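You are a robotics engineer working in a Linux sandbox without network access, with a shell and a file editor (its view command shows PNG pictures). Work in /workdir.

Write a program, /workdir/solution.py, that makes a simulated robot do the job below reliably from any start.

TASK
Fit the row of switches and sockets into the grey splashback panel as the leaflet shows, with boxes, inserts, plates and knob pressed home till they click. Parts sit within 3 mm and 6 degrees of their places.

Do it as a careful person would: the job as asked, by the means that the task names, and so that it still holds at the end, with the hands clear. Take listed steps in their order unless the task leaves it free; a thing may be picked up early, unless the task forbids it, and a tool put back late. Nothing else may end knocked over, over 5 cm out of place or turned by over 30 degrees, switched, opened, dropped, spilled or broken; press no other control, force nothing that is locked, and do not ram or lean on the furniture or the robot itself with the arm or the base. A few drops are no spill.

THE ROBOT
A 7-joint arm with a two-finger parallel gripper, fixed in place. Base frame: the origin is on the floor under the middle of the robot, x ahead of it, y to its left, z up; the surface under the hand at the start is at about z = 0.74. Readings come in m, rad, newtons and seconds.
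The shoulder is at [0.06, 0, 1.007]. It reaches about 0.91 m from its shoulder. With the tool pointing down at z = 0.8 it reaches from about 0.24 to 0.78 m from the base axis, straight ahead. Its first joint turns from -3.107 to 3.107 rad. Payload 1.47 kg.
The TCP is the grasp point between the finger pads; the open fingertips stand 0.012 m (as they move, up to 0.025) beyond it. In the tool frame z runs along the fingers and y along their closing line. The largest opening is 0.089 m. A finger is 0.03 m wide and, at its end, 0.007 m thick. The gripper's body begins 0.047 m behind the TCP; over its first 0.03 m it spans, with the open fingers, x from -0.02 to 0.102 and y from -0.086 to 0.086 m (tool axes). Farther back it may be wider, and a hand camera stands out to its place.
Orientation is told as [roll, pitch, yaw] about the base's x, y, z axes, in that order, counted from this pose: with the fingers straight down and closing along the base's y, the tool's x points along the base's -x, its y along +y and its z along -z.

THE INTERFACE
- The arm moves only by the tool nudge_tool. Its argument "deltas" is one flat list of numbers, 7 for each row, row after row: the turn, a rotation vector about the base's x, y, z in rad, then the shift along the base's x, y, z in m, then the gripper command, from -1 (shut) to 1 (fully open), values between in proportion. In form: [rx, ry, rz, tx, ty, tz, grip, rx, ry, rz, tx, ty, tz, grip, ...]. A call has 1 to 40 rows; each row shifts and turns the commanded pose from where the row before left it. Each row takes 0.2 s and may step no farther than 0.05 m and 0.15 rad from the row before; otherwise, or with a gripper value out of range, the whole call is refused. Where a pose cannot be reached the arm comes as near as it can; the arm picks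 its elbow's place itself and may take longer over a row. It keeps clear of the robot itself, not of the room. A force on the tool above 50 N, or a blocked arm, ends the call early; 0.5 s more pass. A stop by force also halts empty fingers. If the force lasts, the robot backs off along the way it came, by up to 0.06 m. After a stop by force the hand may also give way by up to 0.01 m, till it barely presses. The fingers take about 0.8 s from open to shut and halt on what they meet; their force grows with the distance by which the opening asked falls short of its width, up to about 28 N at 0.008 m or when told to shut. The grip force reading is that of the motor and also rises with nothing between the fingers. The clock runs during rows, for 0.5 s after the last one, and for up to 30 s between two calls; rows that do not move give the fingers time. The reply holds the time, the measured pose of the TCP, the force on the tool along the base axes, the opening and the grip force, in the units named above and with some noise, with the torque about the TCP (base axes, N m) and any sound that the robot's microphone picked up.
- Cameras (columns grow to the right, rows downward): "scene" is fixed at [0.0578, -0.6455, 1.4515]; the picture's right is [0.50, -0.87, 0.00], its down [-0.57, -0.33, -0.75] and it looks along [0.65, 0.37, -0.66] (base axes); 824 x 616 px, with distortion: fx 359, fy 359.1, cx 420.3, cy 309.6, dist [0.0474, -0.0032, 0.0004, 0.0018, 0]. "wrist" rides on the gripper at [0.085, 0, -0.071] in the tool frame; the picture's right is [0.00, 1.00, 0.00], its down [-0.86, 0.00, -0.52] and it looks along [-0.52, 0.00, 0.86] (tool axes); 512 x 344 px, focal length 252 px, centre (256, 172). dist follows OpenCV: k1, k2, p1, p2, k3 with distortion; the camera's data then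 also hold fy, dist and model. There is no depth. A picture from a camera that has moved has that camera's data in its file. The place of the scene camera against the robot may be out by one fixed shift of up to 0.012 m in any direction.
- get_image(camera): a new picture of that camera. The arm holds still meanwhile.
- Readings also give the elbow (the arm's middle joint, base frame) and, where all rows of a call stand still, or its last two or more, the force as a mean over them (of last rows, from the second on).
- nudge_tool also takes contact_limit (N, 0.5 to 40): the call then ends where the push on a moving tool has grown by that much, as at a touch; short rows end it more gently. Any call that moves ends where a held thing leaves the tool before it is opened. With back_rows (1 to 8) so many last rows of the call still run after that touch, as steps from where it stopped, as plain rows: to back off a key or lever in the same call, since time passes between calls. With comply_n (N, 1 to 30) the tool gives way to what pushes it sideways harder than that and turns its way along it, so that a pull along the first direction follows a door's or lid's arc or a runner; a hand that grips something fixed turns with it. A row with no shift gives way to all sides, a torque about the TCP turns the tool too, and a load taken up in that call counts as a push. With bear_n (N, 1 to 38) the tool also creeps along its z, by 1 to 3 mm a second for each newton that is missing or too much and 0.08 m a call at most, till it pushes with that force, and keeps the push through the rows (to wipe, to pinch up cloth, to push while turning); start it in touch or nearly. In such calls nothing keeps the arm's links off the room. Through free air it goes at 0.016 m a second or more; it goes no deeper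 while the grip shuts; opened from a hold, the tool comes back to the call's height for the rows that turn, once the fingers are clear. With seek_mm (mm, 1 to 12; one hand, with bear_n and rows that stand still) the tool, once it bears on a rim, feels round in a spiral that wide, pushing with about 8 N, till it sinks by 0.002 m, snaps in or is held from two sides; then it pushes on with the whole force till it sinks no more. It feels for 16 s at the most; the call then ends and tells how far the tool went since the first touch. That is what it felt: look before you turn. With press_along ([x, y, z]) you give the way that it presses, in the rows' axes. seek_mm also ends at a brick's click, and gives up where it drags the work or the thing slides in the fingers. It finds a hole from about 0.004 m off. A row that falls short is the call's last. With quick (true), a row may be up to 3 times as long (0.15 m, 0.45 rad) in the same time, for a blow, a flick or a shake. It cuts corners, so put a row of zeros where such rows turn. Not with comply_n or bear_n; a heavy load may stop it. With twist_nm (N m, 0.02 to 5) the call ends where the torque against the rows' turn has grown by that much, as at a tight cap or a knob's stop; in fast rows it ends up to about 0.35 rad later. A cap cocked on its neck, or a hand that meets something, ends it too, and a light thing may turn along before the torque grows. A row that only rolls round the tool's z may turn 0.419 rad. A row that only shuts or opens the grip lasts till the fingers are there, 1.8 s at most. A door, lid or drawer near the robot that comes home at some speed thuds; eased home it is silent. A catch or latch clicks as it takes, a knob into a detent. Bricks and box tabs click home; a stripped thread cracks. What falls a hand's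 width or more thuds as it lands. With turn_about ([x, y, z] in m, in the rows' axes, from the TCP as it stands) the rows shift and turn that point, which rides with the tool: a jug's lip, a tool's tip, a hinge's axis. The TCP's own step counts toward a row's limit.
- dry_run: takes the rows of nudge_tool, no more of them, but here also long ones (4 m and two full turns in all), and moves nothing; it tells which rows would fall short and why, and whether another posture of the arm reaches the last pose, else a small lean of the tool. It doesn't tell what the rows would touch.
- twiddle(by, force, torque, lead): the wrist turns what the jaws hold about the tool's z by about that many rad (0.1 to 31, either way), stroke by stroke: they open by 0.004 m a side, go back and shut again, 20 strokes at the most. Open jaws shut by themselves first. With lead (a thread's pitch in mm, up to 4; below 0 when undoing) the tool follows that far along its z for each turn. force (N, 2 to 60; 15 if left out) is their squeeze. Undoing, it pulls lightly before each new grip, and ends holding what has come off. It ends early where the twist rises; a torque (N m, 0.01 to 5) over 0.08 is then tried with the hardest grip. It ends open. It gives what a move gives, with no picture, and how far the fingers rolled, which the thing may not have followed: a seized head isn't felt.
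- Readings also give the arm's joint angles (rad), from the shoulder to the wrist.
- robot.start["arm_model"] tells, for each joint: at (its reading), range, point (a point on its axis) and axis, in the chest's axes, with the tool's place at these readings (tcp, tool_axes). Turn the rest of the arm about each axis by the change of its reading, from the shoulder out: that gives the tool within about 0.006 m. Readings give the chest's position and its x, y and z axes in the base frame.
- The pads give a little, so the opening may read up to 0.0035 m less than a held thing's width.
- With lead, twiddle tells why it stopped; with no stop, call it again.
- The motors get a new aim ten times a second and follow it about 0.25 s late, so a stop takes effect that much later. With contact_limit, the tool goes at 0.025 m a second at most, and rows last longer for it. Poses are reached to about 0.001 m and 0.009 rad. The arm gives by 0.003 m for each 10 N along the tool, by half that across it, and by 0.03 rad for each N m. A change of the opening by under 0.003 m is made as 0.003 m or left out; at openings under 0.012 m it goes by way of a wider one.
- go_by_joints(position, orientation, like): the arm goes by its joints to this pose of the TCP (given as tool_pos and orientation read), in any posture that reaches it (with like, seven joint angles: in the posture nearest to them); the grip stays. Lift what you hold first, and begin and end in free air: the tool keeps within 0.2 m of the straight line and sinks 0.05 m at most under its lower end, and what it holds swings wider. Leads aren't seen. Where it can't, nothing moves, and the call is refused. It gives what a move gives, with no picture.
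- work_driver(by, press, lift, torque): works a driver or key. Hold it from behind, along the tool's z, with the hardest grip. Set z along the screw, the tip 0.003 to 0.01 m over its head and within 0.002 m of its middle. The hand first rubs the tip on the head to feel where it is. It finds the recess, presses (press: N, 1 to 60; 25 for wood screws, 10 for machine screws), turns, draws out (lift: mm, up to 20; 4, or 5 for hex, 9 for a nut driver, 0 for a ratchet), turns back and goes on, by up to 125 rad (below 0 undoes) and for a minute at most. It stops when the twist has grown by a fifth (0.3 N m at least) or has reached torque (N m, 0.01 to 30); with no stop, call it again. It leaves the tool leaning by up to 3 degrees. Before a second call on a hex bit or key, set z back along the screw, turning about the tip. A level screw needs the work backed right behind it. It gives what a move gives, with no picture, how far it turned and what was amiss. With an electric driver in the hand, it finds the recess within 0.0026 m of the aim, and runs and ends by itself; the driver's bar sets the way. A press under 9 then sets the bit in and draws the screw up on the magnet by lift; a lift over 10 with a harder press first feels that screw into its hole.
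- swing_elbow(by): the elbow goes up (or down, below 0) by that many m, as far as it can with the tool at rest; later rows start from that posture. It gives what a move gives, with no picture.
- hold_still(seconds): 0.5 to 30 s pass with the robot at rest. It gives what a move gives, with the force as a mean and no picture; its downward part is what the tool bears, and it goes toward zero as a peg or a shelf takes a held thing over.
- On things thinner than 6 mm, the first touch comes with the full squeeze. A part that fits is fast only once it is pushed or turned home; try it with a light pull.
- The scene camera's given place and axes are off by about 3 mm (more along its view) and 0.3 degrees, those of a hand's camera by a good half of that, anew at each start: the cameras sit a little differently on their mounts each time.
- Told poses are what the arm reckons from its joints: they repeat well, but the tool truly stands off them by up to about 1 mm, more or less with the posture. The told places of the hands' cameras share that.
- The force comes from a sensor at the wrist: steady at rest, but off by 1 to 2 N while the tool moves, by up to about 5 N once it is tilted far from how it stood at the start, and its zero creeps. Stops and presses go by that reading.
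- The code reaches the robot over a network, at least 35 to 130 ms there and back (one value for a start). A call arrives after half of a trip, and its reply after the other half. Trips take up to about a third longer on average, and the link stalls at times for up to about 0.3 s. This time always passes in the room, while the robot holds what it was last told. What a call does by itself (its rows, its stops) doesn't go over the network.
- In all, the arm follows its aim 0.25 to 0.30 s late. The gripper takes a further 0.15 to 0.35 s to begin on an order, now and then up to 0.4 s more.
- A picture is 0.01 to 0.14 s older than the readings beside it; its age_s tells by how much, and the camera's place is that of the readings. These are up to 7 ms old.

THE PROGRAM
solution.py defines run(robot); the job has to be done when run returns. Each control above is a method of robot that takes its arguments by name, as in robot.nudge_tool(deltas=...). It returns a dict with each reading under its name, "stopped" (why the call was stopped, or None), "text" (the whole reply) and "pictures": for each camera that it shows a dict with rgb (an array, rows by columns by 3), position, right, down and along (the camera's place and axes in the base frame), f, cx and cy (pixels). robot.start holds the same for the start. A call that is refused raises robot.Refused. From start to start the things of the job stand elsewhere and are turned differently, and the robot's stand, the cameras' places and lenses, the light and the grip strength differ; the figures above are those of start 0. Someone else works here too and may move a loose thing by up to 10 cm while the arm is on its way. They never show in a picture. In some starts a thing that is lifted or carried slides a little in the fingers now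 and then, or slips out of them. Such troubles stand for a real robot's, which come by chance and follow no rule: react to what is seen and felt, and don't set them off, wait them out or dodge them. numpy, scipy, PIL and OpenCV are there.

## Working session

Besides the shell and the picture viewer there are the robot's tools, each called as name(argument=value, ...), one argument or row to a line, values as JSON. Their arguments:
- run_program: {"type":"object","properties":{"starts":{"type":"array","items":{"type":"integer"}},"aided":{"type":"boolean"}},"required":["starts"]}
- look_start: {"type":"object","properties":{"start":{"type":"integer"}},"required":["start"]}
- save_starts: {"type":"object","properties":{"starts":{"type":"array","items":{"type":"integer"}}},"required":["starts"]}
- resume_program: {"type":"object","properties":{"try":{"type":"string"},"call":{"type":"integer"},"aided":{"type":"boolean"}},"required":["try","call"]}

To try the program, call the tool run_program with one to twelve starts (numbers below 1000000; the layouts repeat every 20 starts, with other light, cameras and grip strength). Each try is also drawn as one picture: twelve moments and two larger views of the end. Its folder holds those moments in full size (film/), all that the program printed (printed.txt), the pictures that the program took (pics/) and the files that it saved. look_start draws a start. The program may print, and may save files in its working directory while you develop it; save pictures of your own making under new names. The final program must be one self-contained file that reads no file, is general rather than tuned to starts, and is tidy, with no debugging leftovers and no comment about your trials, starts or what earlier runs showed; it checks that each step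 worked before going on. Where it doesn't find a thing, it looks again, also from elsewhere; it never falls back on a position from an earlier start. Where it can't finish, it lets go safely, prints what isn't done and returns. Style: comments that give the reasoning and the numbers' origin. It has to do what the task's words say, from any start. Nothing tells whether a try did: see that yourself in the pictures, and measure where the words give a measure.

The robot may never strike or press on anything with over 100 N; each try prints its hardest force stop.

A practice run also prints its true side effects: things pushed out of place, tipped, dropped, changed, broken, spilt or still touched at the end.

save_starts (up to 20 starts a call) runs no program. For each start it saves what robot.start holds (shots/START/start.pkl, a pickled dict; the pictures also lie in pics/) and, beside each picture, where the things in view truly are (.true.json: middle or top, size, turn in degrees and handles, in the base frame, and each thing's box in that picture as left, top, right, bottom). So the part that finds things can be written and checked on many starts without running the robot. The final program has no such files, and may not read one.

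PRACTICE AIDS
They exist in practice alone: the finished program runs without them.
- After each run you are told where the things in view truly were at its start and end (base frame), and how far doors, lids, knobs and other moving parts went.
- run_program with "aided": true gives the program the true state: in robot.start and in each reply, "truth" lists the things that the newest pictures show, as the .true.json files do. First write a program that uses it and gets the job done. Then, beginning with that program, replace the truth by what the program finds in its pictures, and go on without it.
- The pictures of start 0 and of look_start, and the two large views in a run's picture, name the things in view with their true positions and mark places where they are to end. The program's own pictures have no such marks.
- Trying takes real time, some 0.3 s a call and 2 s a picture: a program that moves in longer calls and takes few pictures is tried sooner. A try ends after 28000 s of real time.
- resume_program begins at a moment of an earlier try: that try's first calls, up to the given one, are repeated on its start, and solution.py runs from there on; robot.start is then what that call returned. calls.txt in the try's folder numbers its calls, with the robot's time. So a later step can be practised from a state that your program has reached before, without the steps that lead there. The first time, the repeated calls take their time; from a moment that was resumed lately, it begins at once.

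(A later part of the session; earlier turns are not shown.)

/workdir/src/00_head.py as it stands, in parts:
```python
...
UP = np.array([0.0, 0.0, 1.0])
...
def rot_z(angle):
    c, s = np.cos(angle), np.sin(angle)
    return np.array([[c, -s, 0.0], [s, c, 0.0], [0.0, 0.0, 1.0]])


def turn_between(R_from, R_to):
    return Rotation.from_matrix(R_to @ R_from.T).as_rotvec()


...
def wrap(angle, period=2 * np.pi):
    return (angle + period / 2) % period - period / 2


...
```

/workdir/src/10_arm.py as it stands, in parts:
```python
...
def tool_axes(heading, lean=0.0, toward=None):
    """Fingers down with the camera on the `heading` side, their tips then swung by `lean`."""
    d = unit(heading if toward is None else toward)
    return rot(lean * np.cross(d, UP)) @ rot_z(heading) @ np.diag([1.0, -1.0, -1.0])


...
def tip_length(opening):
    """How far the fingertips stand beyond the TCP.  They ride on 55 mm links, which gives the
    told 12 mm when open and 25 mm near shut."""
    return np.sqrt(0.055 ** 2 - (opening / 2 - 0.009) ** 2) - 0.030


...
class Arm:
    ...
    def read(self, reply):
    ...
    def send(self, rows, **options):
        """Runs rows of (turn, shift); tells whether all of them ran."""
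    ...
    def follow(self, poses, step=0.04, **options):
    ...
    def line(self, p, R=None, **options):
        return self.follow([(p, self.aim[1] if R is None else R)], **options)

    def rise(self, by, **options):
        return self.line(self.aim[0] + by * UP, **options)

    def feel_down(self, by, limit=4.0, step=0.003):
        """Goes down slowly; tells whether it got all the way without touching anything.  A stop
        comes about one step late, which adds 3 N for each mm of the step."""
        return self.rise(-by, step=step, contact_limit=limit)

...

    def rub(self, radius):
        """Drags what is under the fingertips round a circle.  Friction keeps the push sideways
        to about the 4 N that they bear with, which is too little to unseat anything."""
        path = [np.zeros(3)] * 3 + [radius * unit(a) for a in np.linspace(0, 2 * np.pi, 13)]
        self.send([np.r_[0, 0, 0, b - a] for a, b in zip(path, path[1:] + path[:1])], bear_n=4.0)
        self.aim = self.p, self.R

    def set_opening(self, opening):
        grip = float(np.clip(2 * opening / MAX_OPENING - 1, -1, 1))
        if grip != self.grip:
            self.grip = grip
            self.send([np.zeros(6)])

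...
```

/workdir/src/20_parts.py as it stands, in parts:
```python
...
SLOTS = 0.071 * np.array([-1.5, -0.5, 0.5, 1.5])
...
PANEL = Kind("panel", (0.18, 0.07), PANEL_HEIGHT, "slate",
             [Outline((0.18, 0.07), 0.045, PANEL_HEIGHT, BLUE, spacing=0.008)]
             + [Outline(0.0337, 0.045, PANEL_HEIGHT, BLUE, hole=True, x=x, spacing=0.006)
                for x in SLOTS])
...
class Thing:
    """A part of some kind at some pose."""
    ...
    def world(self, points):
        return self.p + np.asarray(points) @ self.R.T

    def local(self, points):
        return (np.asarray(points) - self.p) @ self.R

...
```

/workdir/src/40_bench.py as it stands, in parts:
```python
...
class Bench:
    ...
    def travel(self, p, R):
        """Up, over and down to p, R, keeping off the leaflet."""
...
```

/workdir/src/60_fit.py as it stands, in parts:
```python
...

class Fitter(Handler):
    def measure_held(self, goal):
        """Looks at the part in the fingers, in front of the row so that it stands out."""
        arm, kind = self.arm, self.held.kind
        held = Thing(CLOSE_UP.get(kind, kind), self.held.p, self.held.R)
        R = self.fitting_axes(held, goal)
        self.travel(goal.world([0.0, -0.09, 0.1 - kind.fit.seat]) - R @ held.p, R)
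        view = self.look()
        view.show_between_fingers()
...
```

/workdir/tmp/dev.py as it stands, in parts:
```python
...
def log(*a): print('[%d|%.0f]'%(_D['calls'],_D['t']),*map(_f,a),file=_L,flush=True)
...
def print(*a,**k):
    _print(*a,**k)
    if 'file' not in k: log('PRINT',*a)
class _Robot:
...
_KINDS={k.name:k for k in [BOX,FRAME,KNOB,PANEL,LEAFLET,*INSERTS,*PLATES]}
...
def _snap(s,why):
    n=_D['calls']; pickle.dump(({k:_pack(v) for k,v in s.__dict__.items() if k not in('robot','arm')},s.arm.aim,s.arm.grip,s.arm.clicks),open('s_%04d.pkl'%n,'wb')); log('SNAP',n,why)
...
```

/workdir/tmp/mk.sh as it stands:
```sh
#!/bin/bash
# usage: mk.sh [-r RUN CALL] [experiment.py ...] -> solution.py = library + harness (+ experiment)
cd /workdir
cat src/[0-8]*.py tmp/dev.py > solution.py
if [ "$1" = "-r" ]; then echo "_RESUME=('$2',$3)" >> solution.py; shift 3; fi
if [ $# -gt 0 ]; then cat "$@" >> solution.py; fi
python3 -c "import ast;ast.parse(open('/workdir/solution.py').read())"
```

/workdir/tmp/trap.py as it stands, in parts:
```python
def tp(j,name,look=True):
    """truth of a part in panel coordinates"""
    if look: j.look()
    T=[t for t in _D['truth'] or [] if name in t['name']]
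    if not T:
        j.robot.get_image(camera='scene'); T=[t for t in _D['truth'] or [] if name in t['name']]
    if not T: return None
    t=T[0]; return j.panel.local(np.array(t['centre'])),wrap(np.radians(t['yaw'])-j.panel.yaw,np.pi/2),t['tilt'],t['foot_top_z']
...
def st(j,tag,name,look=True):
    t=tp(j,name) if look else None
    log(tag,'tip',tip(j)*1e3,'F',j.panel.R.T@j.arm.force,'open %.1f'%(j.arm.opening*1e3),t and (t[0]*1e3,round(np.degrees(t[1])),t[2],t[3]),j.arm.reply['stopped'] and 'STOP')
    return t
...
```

```bash
cd /workdir && cat > src/55_cavity.py <<'EOF'
# ---------------------------------------------------------------------------------------------
# A plate may lie under the board, between the battens.  The open hand does not pass a hole, so
# the shut fingers drag the plate against the far batten and tip it up there, like a coin in a
# corner, till its edge stands in the hole and can be pinched.  Poses are told in the hole's
# cross-section: y toward that batten, z up from the bench, lean of the fingertips toward it.
# ---------------------------------------------------------------------------------------------
BATTEN = 0.047              # from the row's middle to a batten's inner face
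FINGER = 0.007              # a fingertip's thickness
SCOPE = 0.014               # how far shut fingers on a plate can go from the hole's middle


def raised_edge(angle, thickness):
    """The middle of the free edge of a plate that is tipped up in the batten's corner."""
    along, across = np.array([-np.cos(angle), np.sin(angle)]), np.array([np.sin(angle), np.cos(angle)])
    return [BATTEN - thickness * np.sin(angle), 0.0] + 0.055 * along + thickness / 2 * across


class Retriever(Handler):
    def hole_pose(self, hole, point, lean, aside=0.0):
        """The pose with the spot `aside` from the fingertips' middle, toward the batten, at y, z."""
        R = tool_axes(hole.yaw, lean, hole.yaw + np.pi / 2)
        return hole.world([0.0, *point]) + aside * R[:, 1] - tip_length(0.0) * R[:, 2], R

    def drag(self, hole, thing, shift, turn):
        """Drags a part by its top, from as near its middle as the hole allows."""
        arm, q = self.arm, hole.local(thing.p)[:2]
        start = np.clip(np.clip(q, -SCOPE - shift, SCOPE - shift), -SCOPE, SCOPE)
        shift = np.clip(start + shift, -SCOPE, SCOPE) - start
        self.travel(hole.world([*start, 0.075 + tip_length(0.0)]),
                    tool_axes(hole.yaw + np.pi / 2 - turn / 2))
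        arm.feel_down(0.065, step=0.005) and arm.feel_down(0.005)
        if abs(arm.tip_height - thing.p[2] - 0.012) < 0.006:
            n = int(np.linalg.norm(shift) / 0.003) + 2
            arm.bear([np.zeros(6)] * 2 + [np.r_[turn * UP, hole.R[:, :2] @ shift] / n] * n, 4.0)
        arm.rise(0.065, step=0.02)

    def tip_up(self, hole, thickness):
        """Tips the plate up by its near edge; tells whether it still stands against the fingers."""
        arm = self.arm

        def on_edge(angle):
            # The fingers start leaning away, to pass the rim, and end nearly along the plate.
            return self.hole_pose(hole, raised_edge(angle, thickness), 0.73 * angle - 0.14, FINGER)

        def inward(angle):
            return hole.R @ [0.0, np.cos(angle), -np.sin(angle)]

        self.travel(*self.hole_pose(hole, (0.0, 0.08), -0.14))
        arm.follow([self.hole_pose(hole, (-0.013, 0.04), -0.14),
                    self.hole_pose(hole, (-0.021, 0.024), -0.14)], step=0.012)
        for y, step in ((-0.021, 0.003), (-0.0165, 0.001)):
            arm.line(*self.hole_pose(hole, (y, thickness - 0.0045), -0.14), step=step,
                     contact_limit=4.0)
        arm.feel_down(0.006, step=0.001)    # a shoulder of the finger lands on the plate's top
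        if arm.tip_height > hole.p[2] + thickness - 0.003:
            return False
        # Near 30 degrees the plate starts to slide on the batten and rattles off a light push:
        # that stretch is passed briskly.  Angles are in degrees here.
        for first, last, rows, force in ((0, 0, 4, 16), (0, 18, 9, 16), (18, 38, 6, 16), (38, 49, 6, 5)):
            angles = np.radians(np.linspace(first, last, rows + 1))
            poses = [on_edge(angle) for angle in angles]
            if not arm.bear([np.r_[turn_between(a[1], b[1]), b[0] - a[0]]
                             for a, b in zip(poses, poses[1:])], force,
                            inward(max(angles.mean() - 0.1, 0.0))):
                return False
            corner = hole.local(arm.p + arm.R @ [0.0, -FINGER, tip_length(0.0)])[1:]
            gap = min(np.linalg.norm(corner - raised_edge(a, thickness)) for a in np.arange(0, 1.2, 0.01))
            log('   arc', last, corner * 1e3, gap * 1e3, hole.R.T @ arm.force)
            if gap > 0.004:
                return False
        return True

    def pinch(self, hole, thickness):
        """From the tipped-up plate to a pinch on its faces; tells whether that holds it.  The far
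        finger stays on the edge while the near one swings in under it, 4 mm deep.  Opening wider
        then takes the far finger off, and the plate falls onto the near one."""
        arm, foot = self.arm, np.array([BATTEN - 0.77 * thickness, 0.0])
        arm.set_opening(0.014); _st(self, 'opened')
        arm.resync(); _st(self, 'synced')
        # 0.7 rad is as far as the hand can lean over the board.
        arm.follow([self.hole_pose(hole, foot + (-0.0291, 0.0440), 0.7),
                    self.hole_pose(hole, foot + (-0.0227, 0.0470), 0.7)], step=0.003); _st(self, 'leaned')
        arm.set_opening(0.026); _st(self, 'released')
        arm.set_opening(thickness + 0.007)
        arm.line(*self.hole_pose(hole, foot + (-0.0258, 0.0422), 0.52), step=0.003); _st(self, 'back')
        arm.line(arm.aim[0] + 0.008 * arm.aim[1][:, 2], step=0.002, contact_limit=4.0); _st(self, 'advanced')
        arm.set_opening(0.0); _st(self, 'closed')
        return abs(arm.opening - thickness) < 0.004


EOF
python3 - <<'EOF'
s=open('/workdir/src/10_arm.py').read()
s=s.replace('''    def rub(self, radius):''','''    def bear(self, rows, force, along=-UP):
        """Runs rows while the tool keeps pushing with `force`; tells whether all of them ran."""
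        done = self.send(rows, bear_n=float(force), press_along=[float(x) for x in along])
        self.aim = self.p, self.R
        return done

    def resync(self):
        self.send([np.r_[0, 0, 0, 0, 0, 1e-4]] * 2)
        self.aim = self.p, self.R

    def rub(self, radius):''')
open('/workdir/src/10_arm.py','w').write(s)
s=open('/workdir/src/60_fit.py').read()
s=s.replace("class Fitter(Handler):","class Fitter(Retriever):")
open('/workdir/src/60_fit.py','w').write(s)
EOF
cat >> tmp/trap.py <<'EOF'
_N=['dimmer plate']
def _st(j,tag): return st(j,tag,_N[0])
def true_thing(j,N):
    q,yaw,tilt,_=tp(j,N); k=_KINDS[N]
    return Thing(k,j.panel.world([q[0],q[1],0]),rot_z(j.panel.yaw+yaw))
def centre(j,N,hole):
    for k in range(7):
        t=true_thing(j,N); q=hole.local(t.p); yaw=wrap(t.yaw-hole.yaw,np.pi/2); log('plate at',q*1e3,np.degrees(yaw))
        if abs(q[0])<0.003 and abs(yaw)<0.07 and q[1]>0.0165: return True
        last=abs(q[0])<0.005 and abs(yaw)<0.1
        j.drag(hole,t,np.array([-1.15*q[0],(0.023 if last else 0.012)-q[1]]),-yaw)
    return False
EOF
cat > tmp/e21.py <<'EOF'
def run(robot):
    j=Fitter(_Robot(robot)); arm=j.arm; P=j.panel; N='dimmer plate'; T=0.0125
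    hole=Thing(PANEL,P.world([SLOTS[0],0,0]),P.R)
    for k in range(4):
        centre(j,N,hole)
        up=j.tip_up(hole,T); ok=up and j.pinch(hole,T); log('ATTEMPT',up,ok)
        if ok: _snap(j,'pinched'); arm.set_opening(0.018)
        arm.aim=arm.p,arm.R
        arm.line(arm.p-0.03*arm.R[:,2],step=0.006); arm.set_opening(0.0); arm.rise(0.04)
EOF
tmp/mk.sh -r 042_start131 72 tmp/trap.py tmp/e21.py; python3 -c "
import sys; sys.path.insert(0,'/workdir')
exec(open('/workdir/src/00_head.py').read()+open('/workdir/src/10_arm.py').read()); print(tool_axes(0,0.5,np.pi/2))"
```

```text
[[ 1.00000000e+00  7.49590619e-18  2.93563476e-17]
 [-7.49590619e-18 -8.77582562e-01  4.79425539e-01]
 [ 2.93563476e-17 -4.79425539e-01 -8.77582562e-01]]
```

resume_program(
  try="042_start131",
  call=72,
  aided=true,
)

```text
start 131: the program ran to its end; ended at 285 s after 110 calls; force stops 1, the hardest at 50 N; side effects: none; picture: runs/058_start131/film.png
truly, at the start (base frame, m): cover frame middle [0.365, -0.028, 0.746], turned -86.0 degrees; flush box middle [0.34, 0.197, 0.758], turned 81.0 degrees; flush box middle [0.525, 0.3, 0.758], turned 37.0 degrees; flush box middle [0.644, 0.186, 0.758], turned -179.0 degrees; flush box middle [0.468, 0.473, 0.758], turned 16.0 degrees; red light switch insert middle [0.664, -0.018, 0.758], turned 92.0 degrees; blue dimmer insert middle [0.354, -0.289, 0.766], turned 56.0 degrees; black socket insert middle [0.696, -0.422, 0.758], turned 83.0 degrees; green aerial insert middle [0.374, -0.442, 0.758], turned 86.0 degrees; rocker plate middle [0.549, -0.236, 0.748], turned -11.0 degrees; dimmer plate middle [0.524, 0.06, 0.746], turned 8.0 degrees; socket plate middle [0.521, -0.34, 0.748], turned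 -74.0 degrees; aerial plate middle [0.661, 0.311, 0.748], turned -147.0 degrees; dimmer knob middle [0.595, -0.515, 0.747], turned 31.0 degrees; leaflet middle [0.847, 0.007, 0.873], turned -83.0 degrees
truly, at the end (base frame, m): cover frame middle [0.365, -0.028, 0.746], turned -86.0 degrees; flush box middle [0.34, 0.197, 0.758], turned 81.0 degrees; flush box middle [0.525, 0.3, 0.758], turned 37.0 degrees; flush box middle [0.644, 0.186, 0.758], turned -179.0 degrees; red light switch insert middle [0.664, -0.018, 0.758], turned 92.0 degrees; blue dimmer insert middle [0.354, -0.289, 0.766], turned 56.0 degrees; black socket insert middle [0.696, -0.422, 0.758], turned 83.0 degrees; green aerial insert middle [0.374, -0.442, 0.758], turned 86.0 degrees; rocker plate middle [0.549, -0.236, 0.748], turned -11.0 degrees; dimmer plate middle [0.523, 0.088, 0.746], turned -1.0 degrees; socket plate middle [0.521, -0.34, 0.748], turned -74.0 degrees; aerial plate middle [0.661, 0.311, 0.748], turned -147.0 degrees; dimmer knob middle [0.595, -0.515, 0.747], turned 31.0 degrees; leaflet middle [0.847, 0.007, 0.873], turned -83.0 degrees
```

```bash
cd /workdir && tmp/L "" . 150 | sed 's/array//; s/, \[0.7.*//'
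```

```text
[73|0] plate at [ 0.4 19.6  0. ] 0.0145
[79|139]    arc 0 [-8.6  5.5] 0.9760 [  0.6 -17.3   9.8]
[80|141]    arc 18 [-7.  14.9] 1.3286 [  0.1 -18.9   1.5]
[81|143]    arc 38 [ 3.3 40.4] 1.6721 [  0.4 -19.1  13.1]
[82|145]    arc 49 [13.3 49.4] 0.8350 [-1.3 -1.6  3.2]
[84|147] opened tip [-107.     7.2   46.4] F [-1.5  0.6  0.9] open 14.0 (([-107.1,   29.6,   26.9]), 0, 65
[86|148] synced tip [-106.7    8.7   47.1] F [-0.9 -1.2  7.3] open 14.0 (([-107.1,   29.6,   26.9]), 0, 65
[88|150] leaned tip [-106.3   13.7   46.5] F [-2.  -1.6  7.6] open 14.3 (([-107.1,   31.6,   27.9]), 0, 69
[90|153] released tip [-106.1   13.5   47. ] F [-1.5  1.6 -0.7] open 25.9 (([-107.1,   22.6,   24.9]), 0, 51
[93|155] back tip [-106.2   11.2   38.7] F [-1.4  1.1 -0.4] open 19.2 (([-107.1,   21.6,   24.9]), 0, 49
[95|157] advanced tip [-106.2   15.5   32.3] F [-1.2  1.2 -0.5] open 19.2 (([-107.1,   21.6,   24.9]), 0, 49
[97|158] closed tip [-106.1   17.2   34.2] F [-1.1  2.4  2.3] open 12.3 (([-107.1,   21.6,   26.9]), 0, 61
[97|158] ATTEMPT True True
[97|158] SNAP 97 pinched
[102|164] plate at [-0.6  5.6  0. ] 1.0145
[107|176] plate at [-0.6 19.6  0. ] 0.0145
[113|189]    arc 0 [-8.9  5.5] 1.1679 [  1.9 -17.1  10.3]
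[114|192]    arc 18 [-6.6 17.3] 1.4973 [ -0.4 -17.4   0.6]
[115|193]    arc 38 [ 2.9 40.2] 1.5771 [ -1.4 -19.5  16.6]
[116|196] STOPPED nudge_tool stopped in row 6: the force on the tool passed its limit at 50 N (the readings are from after the stop); the commanded po
[116|196] ATTEMPT False False
[119|198] plate at [-1.6 16.6  0. ] 0.0145
[125|209]    arc 0 [-7.6  6.2] 0.3852 [  1.7 -16.6  10. ]
[126|211]    arc 18 [-6.8 16.2] 1.4465 [ -2.7 -17.6  -0.9]
[127|213]    arc 38 [ 3.8 40.6] 1.9365 [ -3.3 -17.4  12.7]
[128|215]    arc 49 [13.7 50.5] 0.1374 [-1.7 -2.7  4.3]
[130|217] opened tip [-106.9    7.6   47.2] F [-1.2  0.4  1.5] open 14.0 (([-110.1,   27.6,   26.9]), 0, 60
[132|218] synced tip [-106.9    8.2   47.3] F [-1.2 -1.   4.7] open 14.0 (([-110.1,   27.6,   26.9]), 0, 61
[134|222] leaned tip [-107.    14.7   47.3] F [-0.7 -0.3  4.1] open 14.3 (([-110.1,   28.6,   26.9]), 0, 64
[136|224] released tip [-107.3   14.4   47.7] F [-1.4  1.7 -1. ] open 25.9 (([-110.1,   23.6,   24.9]), 0, 52
[139|226] back tip [-106.8   11.7   39.6] F [-1.3  1.2 -1.1] open 19.2 (([-110.1,   22.6,   24.9]), 0, 50
[141|228] advanced tip [-106.7   15.7   31.9] F [-1.2  1.3 -0.6] open 19.2 (([-110.1,   21.6,   24.9]), 0, 50
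[143|229] closed tip [-106.7   16.8   34.4] F [-1.4  2.7  2.1] open 12.3 (([-110.1,   21.6,   26.9]), 0, 60
[143|229] ATTEMPT True True
[143|229] SNAP 143 pinched
[148|235] plate at [-3.6  4.6  0. ] 0.0145
[154|249] plate at [-0.6 19.6  0. ] 0.0145
[160|261]    arc 0 [-8.5  5.9] 0.6283 [  2.8 -17.3   7.5]
[161|264]    arc 18 [-6.6 20.1] 1.2108 [ -0.2 -19.    3.4]
[162|265]    arc 38 [ 4.1 41.4] 1.6169 [ -0.8 -10.6   7.9]
[163|267]    arc 49 [12.2 48.9] 0.8249 [-2.1 -1.7  3.4]
[165|269] opened tip [-108.8    5.9   46. ] F [-1.5 -0.2  1.8] open 14.0 (([-109.1,   27.6,   26.9]), 0, 60
[167|270] synced tip [-108.7    6.2   46.1] F [-3.7 -1.2  5.3] open 14.0 (([-109.1,   27.6,   26.9]), 0, 60
[169|272] leaned tip [-107.4   14.8   46.9] F [-5.7 -1.2  6.2] open 14.3 (([-107.1,   31.6,   27.9]), 2, 70
[171|274] released tip [-107.1   14.6   47.2] F [-1.5  1.1 -1. ] open 25.9 (([-107.1,   23.6,   25.9]), 0, 53
[174|276] back tip [-105.    12.8   38.1] F [-1.3  0.9 -0.6] open 19.2 (([-107.1,   22.6,   24.9]), 0, 51
[176|278] advanced tip [-104.4   16.9   31.2] F [-1.3  1.  -0.7] open 19.2 (([-107.1,   22.6,   24.9]), 0, 51
[178|280] closed tip [-104.7   17.8   32.9] F [-1.7  2.5  2. ] open 12.3 (([-108.1,   21.6,   26.9]), 0, 61
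[178|280] ATTEMPT True True
[178|280] SNAP 178 pinched
```

```bash
cd /workdir && wc -l src/*.py tmp/*.py | tail -60 && cat tmp/mk.sh && cat src/00_head.py src/10_arm.py src/20_parts.py
```

```text
   178 src/20_parts.py
   270 src/30_vision.py
    59 src/35_measure.py
   166 src/40_bench.py
   177 src/50_handle.py
    90 src/55_cavity.py
   190 src/60_fit.py
   212 tmp/collect.py
    11 tmp/data.py
   108 tmp/dev.py
    28 tmp/e1.py
    28 tmp/e10.py
    28 tmp/e11.py
     9 tmp/e12.py
    12 tmp/e13.py
    27 tmp/e14.py
    19 tmp/e15.py
    23 tmp/e16.py
    20 tmp/e17.py
    12 tmp/e18.py
    56 tmp/e19.py
    24 tmp/e2.py
     9 tmp/e20.py
     9 tmp/e21.py
     8 tmp/e3.py
    17 tmp/e4.py
    21 tmp/e5.py
    22 tmp/e6.py
     9 tmp/e7.py
    21 tmp/e8.py
    13 tmp/e9.py
   101 tmp/ex.py
     9 tmp/exlib.py
    20 tmp/handfit.py
    26 tmp/kin.py
    57 tmp/lib0.py
    16 tmp/mont.py
    13 tmp/q1.py
    13 tmp/q2.py
    11 tmp/q3.py
    16 tmp/q4.py
     6 tmp/q5.py
    13 tmp/q6.py
    24 tmp/q7.py
     6 tmp/show.py
    10 tmp/t1.py
    26 tmp/t10.py
    26 tmp/t11.py
    11 tmp/t2.py
    15 tmp/t3.py
    59 tmp/t4.py
    22 tmp/t5.py
    10 tmp/t6.py
    31 tmp/t7.py
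    11 tmp/t8.py
    24 tmp/t9.py
    31 tmp/t_util.py
    44 tmp/trap.py
     7 tmp/truth.py
  2781 total
#!/bin/bash
# usage: mk.sh [-r RUN CALL] [experiment.py ...] -> solution.py = library + harness (+ experiment)
cd /workdir
cat src/[0-8]*.py tmp/dev.py > solution.py
if [ "$1" = "-r" ]; then echo "_RESUME=('$2',$3)" >> solution.py; shift 3; fi
if [ $# -gt 0 ]; then cat "$@" >> solution.py; fi
python3 -c "import ast;ast.parse(open('/workdir/solution.py').read())"
"""Fit a row of four switches and sockets into the splashback panel, as its leaflet shows.

Everything is found with the hand camera.  The panel is fixed, so it is measured once, from
several sides, which also calibrates the camera's mount.  Each loose part is then looked at just
before it is gripped, measured again in the fingers above its place, lowered by feel, pressed
home and checked.  Lengths are in m, angles in rad, forces in N, all in the base frame unless
said otherwise.
"""
from collections import namedtuple
from itertools import product

import cv2
import numpy as np
from scipy.spatial import Delaunay
from scipy.spatial.transform import Rotation

UP = np.array([0.0, 0.0, 1.0])


def rot(vector):
    return Rotation.from_rotvec(vector).as_matrix()


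def rot_z(angle):
    c, s = np.cos(angle), np.sin(angle)
    return np.array([[c, -s, 0.0], [s, c, 0.0], [0.0, 0.0, 1.0]])


def turn_between(R_from, R_to):
    return Rotation.from_matrix(R_to @ R_from.T).as_rotvec()


def unit(angle):
    return np.array([np.cos(angle), np.sin(angle), 0.0])


def wrap(angle, period=2 * np.pi):
    return (angle + period / 2) % period - period / 2


def at_height(p, z):
    return np.array([p[0], p[1], z])


class Trouble(Exception):
    """A step did not come out as it should."""


class Missing(Trouble):
    """A part is not to be found, or cannot be got at."""


class Dropped(Trouble):
    """A part has left the fingers."""

    def __init__(self, thing):
        super().__init__(f"the {thing.kind.name} slipped out of the fingers")
        self.thing = thing


# ---------------------------------------------------------------------------------------------
# The arm.  Link lengths are those of robot.start["arm_model"].
# ---------------------------------------------------------------------------------------------
SHOULDER = np.array([0.06, 0.0, 1.007])
ARM_LENGTH = 0.649          # shoulder to wrist joint with the elbow straight
HAND_LENGTH = 0.247         # wrist joint to TCP along the tool's z ...
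HAND_OFFSET = 0.076         # ... and across it
TWIST_LIMIT = 2.9           # the last joint ends at 3.05 either way
MAX_OPENING = 0.0889
CAMERA_AT = np.array([0.085, 0.0, -0.071])
CAMERA_ALONG = np.array([-0.5176, 0.0, 0.8556])
ZERO_ORIENTATION = np.diag([-1.0, 1.0, -1.0])


def tool_axes(heading, lean=0.0, toward=None):
    """Fingers down with the camera on the `heading` side, their tips then swung by `lean`."""
    d = unit(heading if toward is None else toward)
    return rot(lean * np.cross(d, UP)) @ rot_z(heading) @ np.diag([1.0, -1.0, -1.0])


def azimuth(p):
    return np.arctan2(p[1] - SHOULDER[1], p[0] - SHOULDER[0])


def radius(p):
    return np.hypot(p[0] - SHOULDER[0], p[1] - SHOULDER[1])


def to_polar(p, R):
    """A pose as azimuth, radius, height, lean (2) and twist: what is safe to interpolate,
    since the arm then swings round its stand and never winds its last joint past the end."""
    az = azimuth(p)
    local = rot_z(-az) @ R
    axis = np.cross(-UP, local[:, 2])
    lean = axis / np.sinc(np.arccos(np.clip(-local[2, 2], -1, 1)) / np.pi)
    x = rot(-lean) @ local[:, 0]
    return np.array([az, radius(p), p[2], lean[0], lean[1], np.arctan2(x[1], x[0])])


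def from_polar(c):
    p = at_height(SHOULDER + c[1] * unit(c[0]), c[2])
    return p, rot_z(c[0]) @ rot([c[3], c[4], 0.0]) @ tool_axes(c[5])


def reachable(p, R, spare=0.008):
    wrist = p - HAND_LENGTH * R[:, 2] - SHOULDER
    along = wrist @ R[:, 2]
    across = np.linalg.norm(wrist - along * R[:, 2])
    return (np.hypot(along, across - HAND_OFFSET) < ARM_LENGTH - spare and radius(p) > 0.24
            and abs(to_polar(p, R)[5]) < TWIST_LIMIT)


def tip_length(opening):
    """How far the fingertips stand beyond the TCP.  They ride on 55 mm links, which gives the
    told 12 mm when open and 25 mm near shut."""
    return np.sqrt(0.055 ** 2 - (opening / 2 - 0.009) ** 2) - 0.030


def hand_points(opening):
    """Points on the outside of the fingers, the housing and the camera, in the tool's axes.
    A finger is 7 mm thick at its tip and, with its link, 0.45 mm thicker for each mm behind."""
    tip, points = tip_length(opening), []
    for side in (-1, 1):
        for x in np.linspace(-0.015, 0.015, 5):
            points.append((x, side * opening / 2, tip))
            points += [(x, side * (opening / 2 + 0.007 + 0.45 * back), tip - back)
                       for back in (0.0, 0.01, 0.02, 0.03, 0.04, 0.05, 0.065, 0.08)]
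    for x, half, z in ((-0.027, 0.052, -0.047), (0.027, 0.052, -0.047), (-0.056, 0.04, -0.08),
                       (-0.056, 0.04, -0.12), (0.07, 0.022, -0.06), (0.102, 0.022, -0.062),
                       (0.113, 0.022, -0.095), (0.06, 0.05, -0.16)):
        points += [(x, y, z) for y in np.linspace(-half, half, 5)]
    return np.array(points)


class Arm:
    """Moves to absolute poses.  The robot only takes steps, so the pose aimed at is kept here."""

    def __init__(self, robot):
        self.robot = robot
        self.grip = 1.0
        self.clicks = 0                 # catches heard to take, less those heard to let go
        self.read(robot.start)
        self.aim = self.p, self.R

    def read(self, reply):
        self.reply = reply
        self.p = np.array(reply["tool_pos"])
        self.R = Rotation.from_euler("xyz", reply["orientation"]).as_matrix() @ ZERO_ORIENTATION
        self.opening = reply["opening"]
        self.force = np.array(reply["contact_force"])
        heard = str(reply.get("heard"))
        self.clicks += heard.count("snap") + heard.count("click") - heard.count("pop")

    @property
    def tip_height(self):
        return self.p[2] + tip_length(self.opening) * self.R[2, 2]

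    def send(self, rows, **options):
        """Runs rows of (turn, shift); tells whether all of them ran."""
        for first in range(0, len(rows), 40):
            deltas = [float(x) for row in rows[first:first + 40] for x in (*row, self.grip)]
            self.read(self.robot.nudge_tool(deltas=deltas, **options))
            if self.reply["stopped"]:
                self.aim = self.p, self.R
                return False
        # Where the arm stands further from the aim than its load explains, the aim is wrong.
        give = 0.0015 + 0.0005 * np.linalg.norm(self.force)
        if (np.linalg.norm(self.p - self.aim[0]) > give
                or np.linalg.norm(turn_between(self.R, self.aim[1])) > 12 * give):
            self.aim = self.p, self.R
        return True

    def follow(self, poses, step=0.04, **options):
        rows = []
        for p, R in poses:
            shift, turn = p - self.aim[0], turn_between(self.aim[1], R)
            n = int(max(np.linalg.norm(shift) / step, np.linalg.norm(turn) / 0.14)) + 1
            rows += [np.r_[turn, shift] / n] * n
            self.aim = p, R
        return self.send(rows, **options)

    def line(self, p, R=None, **options):
        return self.follow([(p, self.aim[1] if R is None else R)], **options)

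    def rise(self, by, **options):
        return self.line(self.aim[0] + by * UP, **options)

    def feel_down(self, by, limit=4.0, step=0.003):
        """Goes down slowly; tells whether it got all the way without touching anything.  A stop
        comes about one step late, which adds 3 N for each mm of the step."""
        return self.rise(-by, step=step, contact_limit=limit)

    def settle(self, p, R):
        """Takes out what the arm is off by.  Its motors move in steps of about 0.5 mm."""
        for attempt in range(4):
            self.aim = self.p, self.R if attempt == 0 else R
            if not self.line(p, R, step=0.015) or np.linalg.norm((p - self.p)[:2]) < 0.0004:
                break

    def press(self, forces, done):
        """Pushes down with one force after the other until done(); gives the tips' height then.
        The arm gives up to 0.55 mm for each newton, and a quarter of that outward: so the push
        slants inward, and its aim is taken back at the end."""
        along = -UP - 0.23 * unit(azimuth(self.p))
        for force in forces:
            self.send([np.zeros(6)] * 4, bear_n=force, press_along=[float(x) for x in along])
            log('    bear', force, self.tip_height, self.force)
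            if done():
                break
        height = self.tip_height
        self.send([np.r_[0, 0, 0, -0.00055 * max(self.force[2], 0.0) * along] / 3] * 3)
        self.aim = self.p, self.R
        return height

    def bear(self, rows, force, along=-UP):
        """Runs rows while the tool keeps pushing with `force`; tells whether all of them ran."""
        done = self.send(rows, bear_n=float(force), press_along=[float(x) for x in along])
        self.aim = self.p, self.R
        return done

    def resync(self):
        self.send([np.r_[0, 0, 0, 0, 0, 1e-4]] * 2)
        self.aim = self.p, self.R

    def rub(self, radius):
        """Drags what is under the fingertips round a circle.  Friction keeps the push sideways
        to about the 4 N that they bear with, which is too little to unseat anything."""
        path = [np.zeros(3)] * 3 + [radius * unit(a) for a in np.linspace(0, 2 * np.pi, 13)]
        self.send([np.r_[0, 0, 0, b - a] for a, b in zip(path, path[1:] + path[:1])], bear_n=4.0)
        self.aim = self.p, self.R

    def set_opening(self, opening):
        grip = float(np.clip(2 * opening / MAX_OPENING - 1, -1, 1))
        if grip != self.grip:
            self.grip = grip
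            self.send([np.zeros(6)])

    def unwind(self, p):
        """Takes the plain posture at p: elbow up, camera outward, last joint in mid range."""
        R = tool_axes(azimuth(p))
        orientation = Rotation.from_matrix(R @ ZERO_ORIENTATION).as_euler("xyz")
        self.read(self.robot.go_by_joints(
            position=[float(x) for x in p], orientation=[float(x) for x in orientation],
            like=[float(azimuth(p)), 0.0, 0.0, 1.9, 0.0, 1.3, 0.0]))
        self.aim = self.p, self.R


# ---------------------------------------------------------------------------------------------
# The parts.  Sizes are those of the kit (standard 71 mm pitch, 68 mm holes, 55 mm plates).
# A part's origin is the middle of its underside; fitted, its x runs along the row to the right.
# ---------------------------------------------------------------------------------------------
TABLE = 0.74
PANEL_HEIGHT = 0.057        # a 12 mm board on 45 mm battens
SLOTS = 0.071 * np.array([-1.5, -0.5, 0.5, 1.5])

# Mixes of R, G, B that are higher on a thing than round it.
WHITE, DARK = (0.0, 0.3, 0.7), (-0.3, -0.4, -0.3)
RED, GREEN, BLUE = (1.0, -1.0, 0.0), (-1.0, 1.0, 0.0), (-1.0, 0.0, 1.0)
METAL, BRASS = (-0.7, 0.0, 1.0), (1.0, 0.0, -1.0)


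def flat_distance(q, half):
    """From points to a circle or rectangle round the origin; below zero inside it."""
    if np.isscalar(half):
        return np.hypot(q[..., 0], q[..., 1]) - half
    x, y = np.abs(q[..., 0]) - half[0], np.abs(q[..., 1]) - half[1]
    return np.hypot(np.maximum(x, 0), np.maximum(y, 0)) + np.minimum(np.maximum(x, y), 0)


def ground_grid(centre, span, cell, z):
    ticks = cell * np.arange(-int(span / cell), int(span / cell) + 1)
    return np.stack(np.meshgrid(centre[0] + ticks, centre[1] + ticks, [z]), -1)[:, :, 0]


class Outline:
    """The upright wall of a solid (or of a hole in it), as points with outward normals."""

    def __init__(self, half, foot, top, mix, hole=False, x=0.0, slope=0.0, spacing=0.004):
        self.half, self.top, self.mix, self.hole = half, top, mix, hole
        self.middle = np.array([x, 0.0, 0.0])
        if np.isscalar(half):
            angles = np.linspace(0, 2 * np.pi, max(int(2 * np.pi * half / spacing), 32), False)
            normals = np.c_[np.cos(angles), np.sin(angles)]
            points = half * normals
        else:
            points, normals = [], []
            for n in np.array([[1, 0], [0, 1], [-1, 0], [0, -1]]):
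                t = n[::-1]
                length = abs(t @ half) - 0.003          # corners are blurred: keep off them
                for s in np.linspace(-length, length, int(2 * length / spacing) + 1):
                    points.append(n * half + s * t)
                    normals.append(n)
        self.feet = np.c_[points, np.full(len(points), foot)] + self.middle
        self.tops = np.c_[self.feet[:, :2], top + slope * self.feet[:, 1]]
        self.normals = np.c_[np.array(normals) * (-1 if hole else 1), np.zeros(len(points))]

    def distance(self, q):
        return flat_distance(q - self.middle, self.half) * (-1 if self.hole else 1)


class Face:
    """The marks on a part's top, which tell what it is and which way round it lies: spots of
    (x, y, radius or half sides) in which `mix` is high, within `half` of the middle."""

    def __init__(self, half, z, mix, spots):
        grid = ground_grid((0, 0), 0.028, 0.0015, z).reshape(-1, 3)
        self.points, self.mix = grid[flat_distance(grid, half) < 0], mix
        gap = np.min([flat_distance(self.points - [x, y, 0], size) for x, y, size in spots], 0)
        self.pattern = np.clip(0.5 - gap / 0.004, 0, 1)     # soft, as the pictures are


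# How a part is fitted.  It is gripped over `width` with the fingertips `tips` above its
# underside, which they must leave free for what it goes into.  That underside may land on the rim
# of its place at height `rim` above the bench, is past that at `caught`, is let go at `release`
# and ends up at `seat`.  It is pressed home, fingers `spread` apart, on a face `pad` above it.
Fit = namedtuple("Fit", "width tips rim caught release seat spread pad")


class Kind:
    """What is known of a kind of part.  `half` is its radius or its half sides, `colour` the
    class of its top, `ways` how many of its four quarter turns fit its place."""

    def __init__(self, name, half, height, colour, outlines, face=None, ways=4, fit=None):
        self.name, self.half, self.height, self.fit = name, half, height, fit
        self.colour, self.outlines, self.face, self.ways = colour, outlines, face, ways
        self.round = np.isscalar(half)
        self.repeats = np.pi / 2 if self.round or half[0] == half[1] else np.pi


def insert_kind(colour, mix, top, marks=None):
    face = marks and Face((0.018, 0.018), 0.036, *marks)
    return Kind(colour + " insert", (0.035, 0.035), 0.036 if marks else 0.052, colour,
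                [Outline((0.0207, 0.0207), 0.0265, top, mix),
                 Outline((0.0349, 0.0349), 0.0246, 0.026, METAL)], face, 2 if marks else 4,
                Fit(0.0415, 0.028, 0.059, 0.053, 0.0365, 0.035, 0.0 if marks else 0.015, 0.0362))


def plate_kind(name, top, face, ways, slope=0.0, rim=0.0713, spread=0.0):
    return Kind(name + " plate", (0.0275, 0.0275), top + 0.0275 * slope, "white",
                [Outline((0.0274, 0.0274), 0.0005, top, WHITE, slope=slope)], face, ways,
                Fit(0.055, 0.0065, rim, 0.0699, 0.0653, 0.064, spread, top))


def pair(x, radius):
    return [(-x, 0.0, radius), (x, 0.0, radius)]


PANEL = Kind("panel", (0.18, 0.07), PANEL_HEIGHT, "slate",
             [Outline((0.18, 0.07), 0.045, PANEL_HEIGHT, BLUE, spacing=0.008)]
             + [Outline(0.0337, 0.045, PANEL_HEIGHT, BLUE, hole=True, x=x, spacing=0.006)
                for x in SLOTS])
BOX = Kind("box", 0.035, 0.037, "orange", [Outline(0.035, 0.036, 0.037, RED)],
           fit=Fit(0.0695, 0.022, 0.057, 0.025, 0.023, 0.0217, 0.0, 0.0035))
# Held by its rim a box swings at a touch, and let fall askew it can slip right through its hole.
# So it is fitted from inside: fingertips on its floor, knuckles spread against its mouth.  These
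# are the openings with which the fingers go in, at which they halt, and that is asked of them.
BOX_ENTRY, BOX_HOLD, BOX_SPREAD = 0.024, 0.0325, 0.04
INSERTS = [insert_kind("red", RED, 0.036, (WHITE, [(0.0, 0.0, (0.0135, 0.0063))])),
           insert_kind("blue", BLUE, 0.036),
           insert_kind("black", DARK, 0.035, (BRASS, pair(0.0095, 0.004))),
           insert_kind("green", GREEN, 0.035, (WHITE, pair(0.012, 0.005)))]
FRAME = Kind("cover frame", (0.1475, 0.041), 0.012, "white",
             [Outline((0.1477, 0.0412), 0.001, 0.012, WHITE, spacing=0.008)]
             + [Outline((0.028, 0.028), 0.004, 0.012, WHITE, hole=True, x=x, spacing=0.008)
                for x in SLOTS], ways=2,
             fit=Fit(0.015, 0.0075, 0.072, 0.068, 0.0655, 0.057, 0.0, 0.012))
PLATES = [plate_kind("rocker", 0.0138, Face((0.024, 0.024), 0.0135, RED,
                                            [(0.0, -0.02, (0.006, 0.0015))]), 1, slope=0.045),
          plate_kind("dimmer", 0.0125, Face((0.023, 0.023), 0.0125, DARK, [(0.0, 0.0, 0.004)]), 4,
                     rim=0.08, spread=0.015),
          plate_kind("socket", 0.0153, Face(0.014, 0.0085, DARK, pair(0.0095, 0.0025)), 2),
          plate_kind("aerial", 0.0153, Face((0.023, 0.023), 0.0153, DARK, pair(0.012, 0.0063)), 2)]
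KNOB = Kind("knob", 0.016, 0.015, "white", [Outline(0.0158, 0.0005, 0.014, WHITE)],
            fit=Fit(0.0315, 0.003, 0.087, 0.084, 0.0783, 0.077, 0.0, 0.0148))
# From close by the knob's wall mirrors the bench, and only its top disc has clear edges.
CLOSE_UP = {KNOB: Kind("knob", 0.016, 0.015, "white", [Outline(0.0145, 0.0145, 0.015, WHITE)])}
# The leaflet is an A3 sheet on a stand.  All that lies behind it counts as part of it.
LEAFLET = Kind("leaflet", (0.22, 0.16), 0.005, "white", [])
LEAFLET_SLOPE = np.radians(60)


class Thing:
    """A part of some kind at some pose."""

    def __init__(self, kind, p, R):
        self.kind, self.p, self.R = kind, np.array(p, float), R
        self.visible = 0.0      # the share of its outline that the last picture showed,
        self.match = 0.0        # the share of that which lay on an edge,
        self.likeness = 0.0     # and how like this kind its top looked

    @property
    def score(self):
        return self.match * min(self.likeness / 0.7, 1.0) * (0.8 + 0.2 * self.visible)

    @property
    def yaw(self):
        return np.arctan2(self.R[1, 0], self.R[0, 0])

    def world(self, points):
        return self.p + np.asarray(points) @ self.R.T

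    def local(self, points):
        return (np.asarray(points) - self.p) @ self.R

    def moved(self, p, R):
        """Where it is when the frame that its pose is told in stands at p, R."""
        return Thing(self.kind, p + R @ self.p, R @ self.R)

    def seen_from(self, p, R):
        return Thing(self.kind, (self.p - p) @ R, R.T @ self.R)

    def corners(self):
        half = np.ones(2) * self.kind.half
        count = 2 + int(half[0] / 0.02)
        return self.world([(x, y, 0.0) for x in np.linspace(-half[0], half[0], count)
                           for y in (-half[1], 0.0, half[1])])

    def distance(self, points):
        """From points to the prism round this thing; below zero inside it."""
        q = self.local(points)
        flat = flat_distance(q, self.kind.half)
        above = q[..., 2] - self.kind.height
        return np.where(above > 0, np.hypot(np.maximum(flat, 0), above), flat)
```

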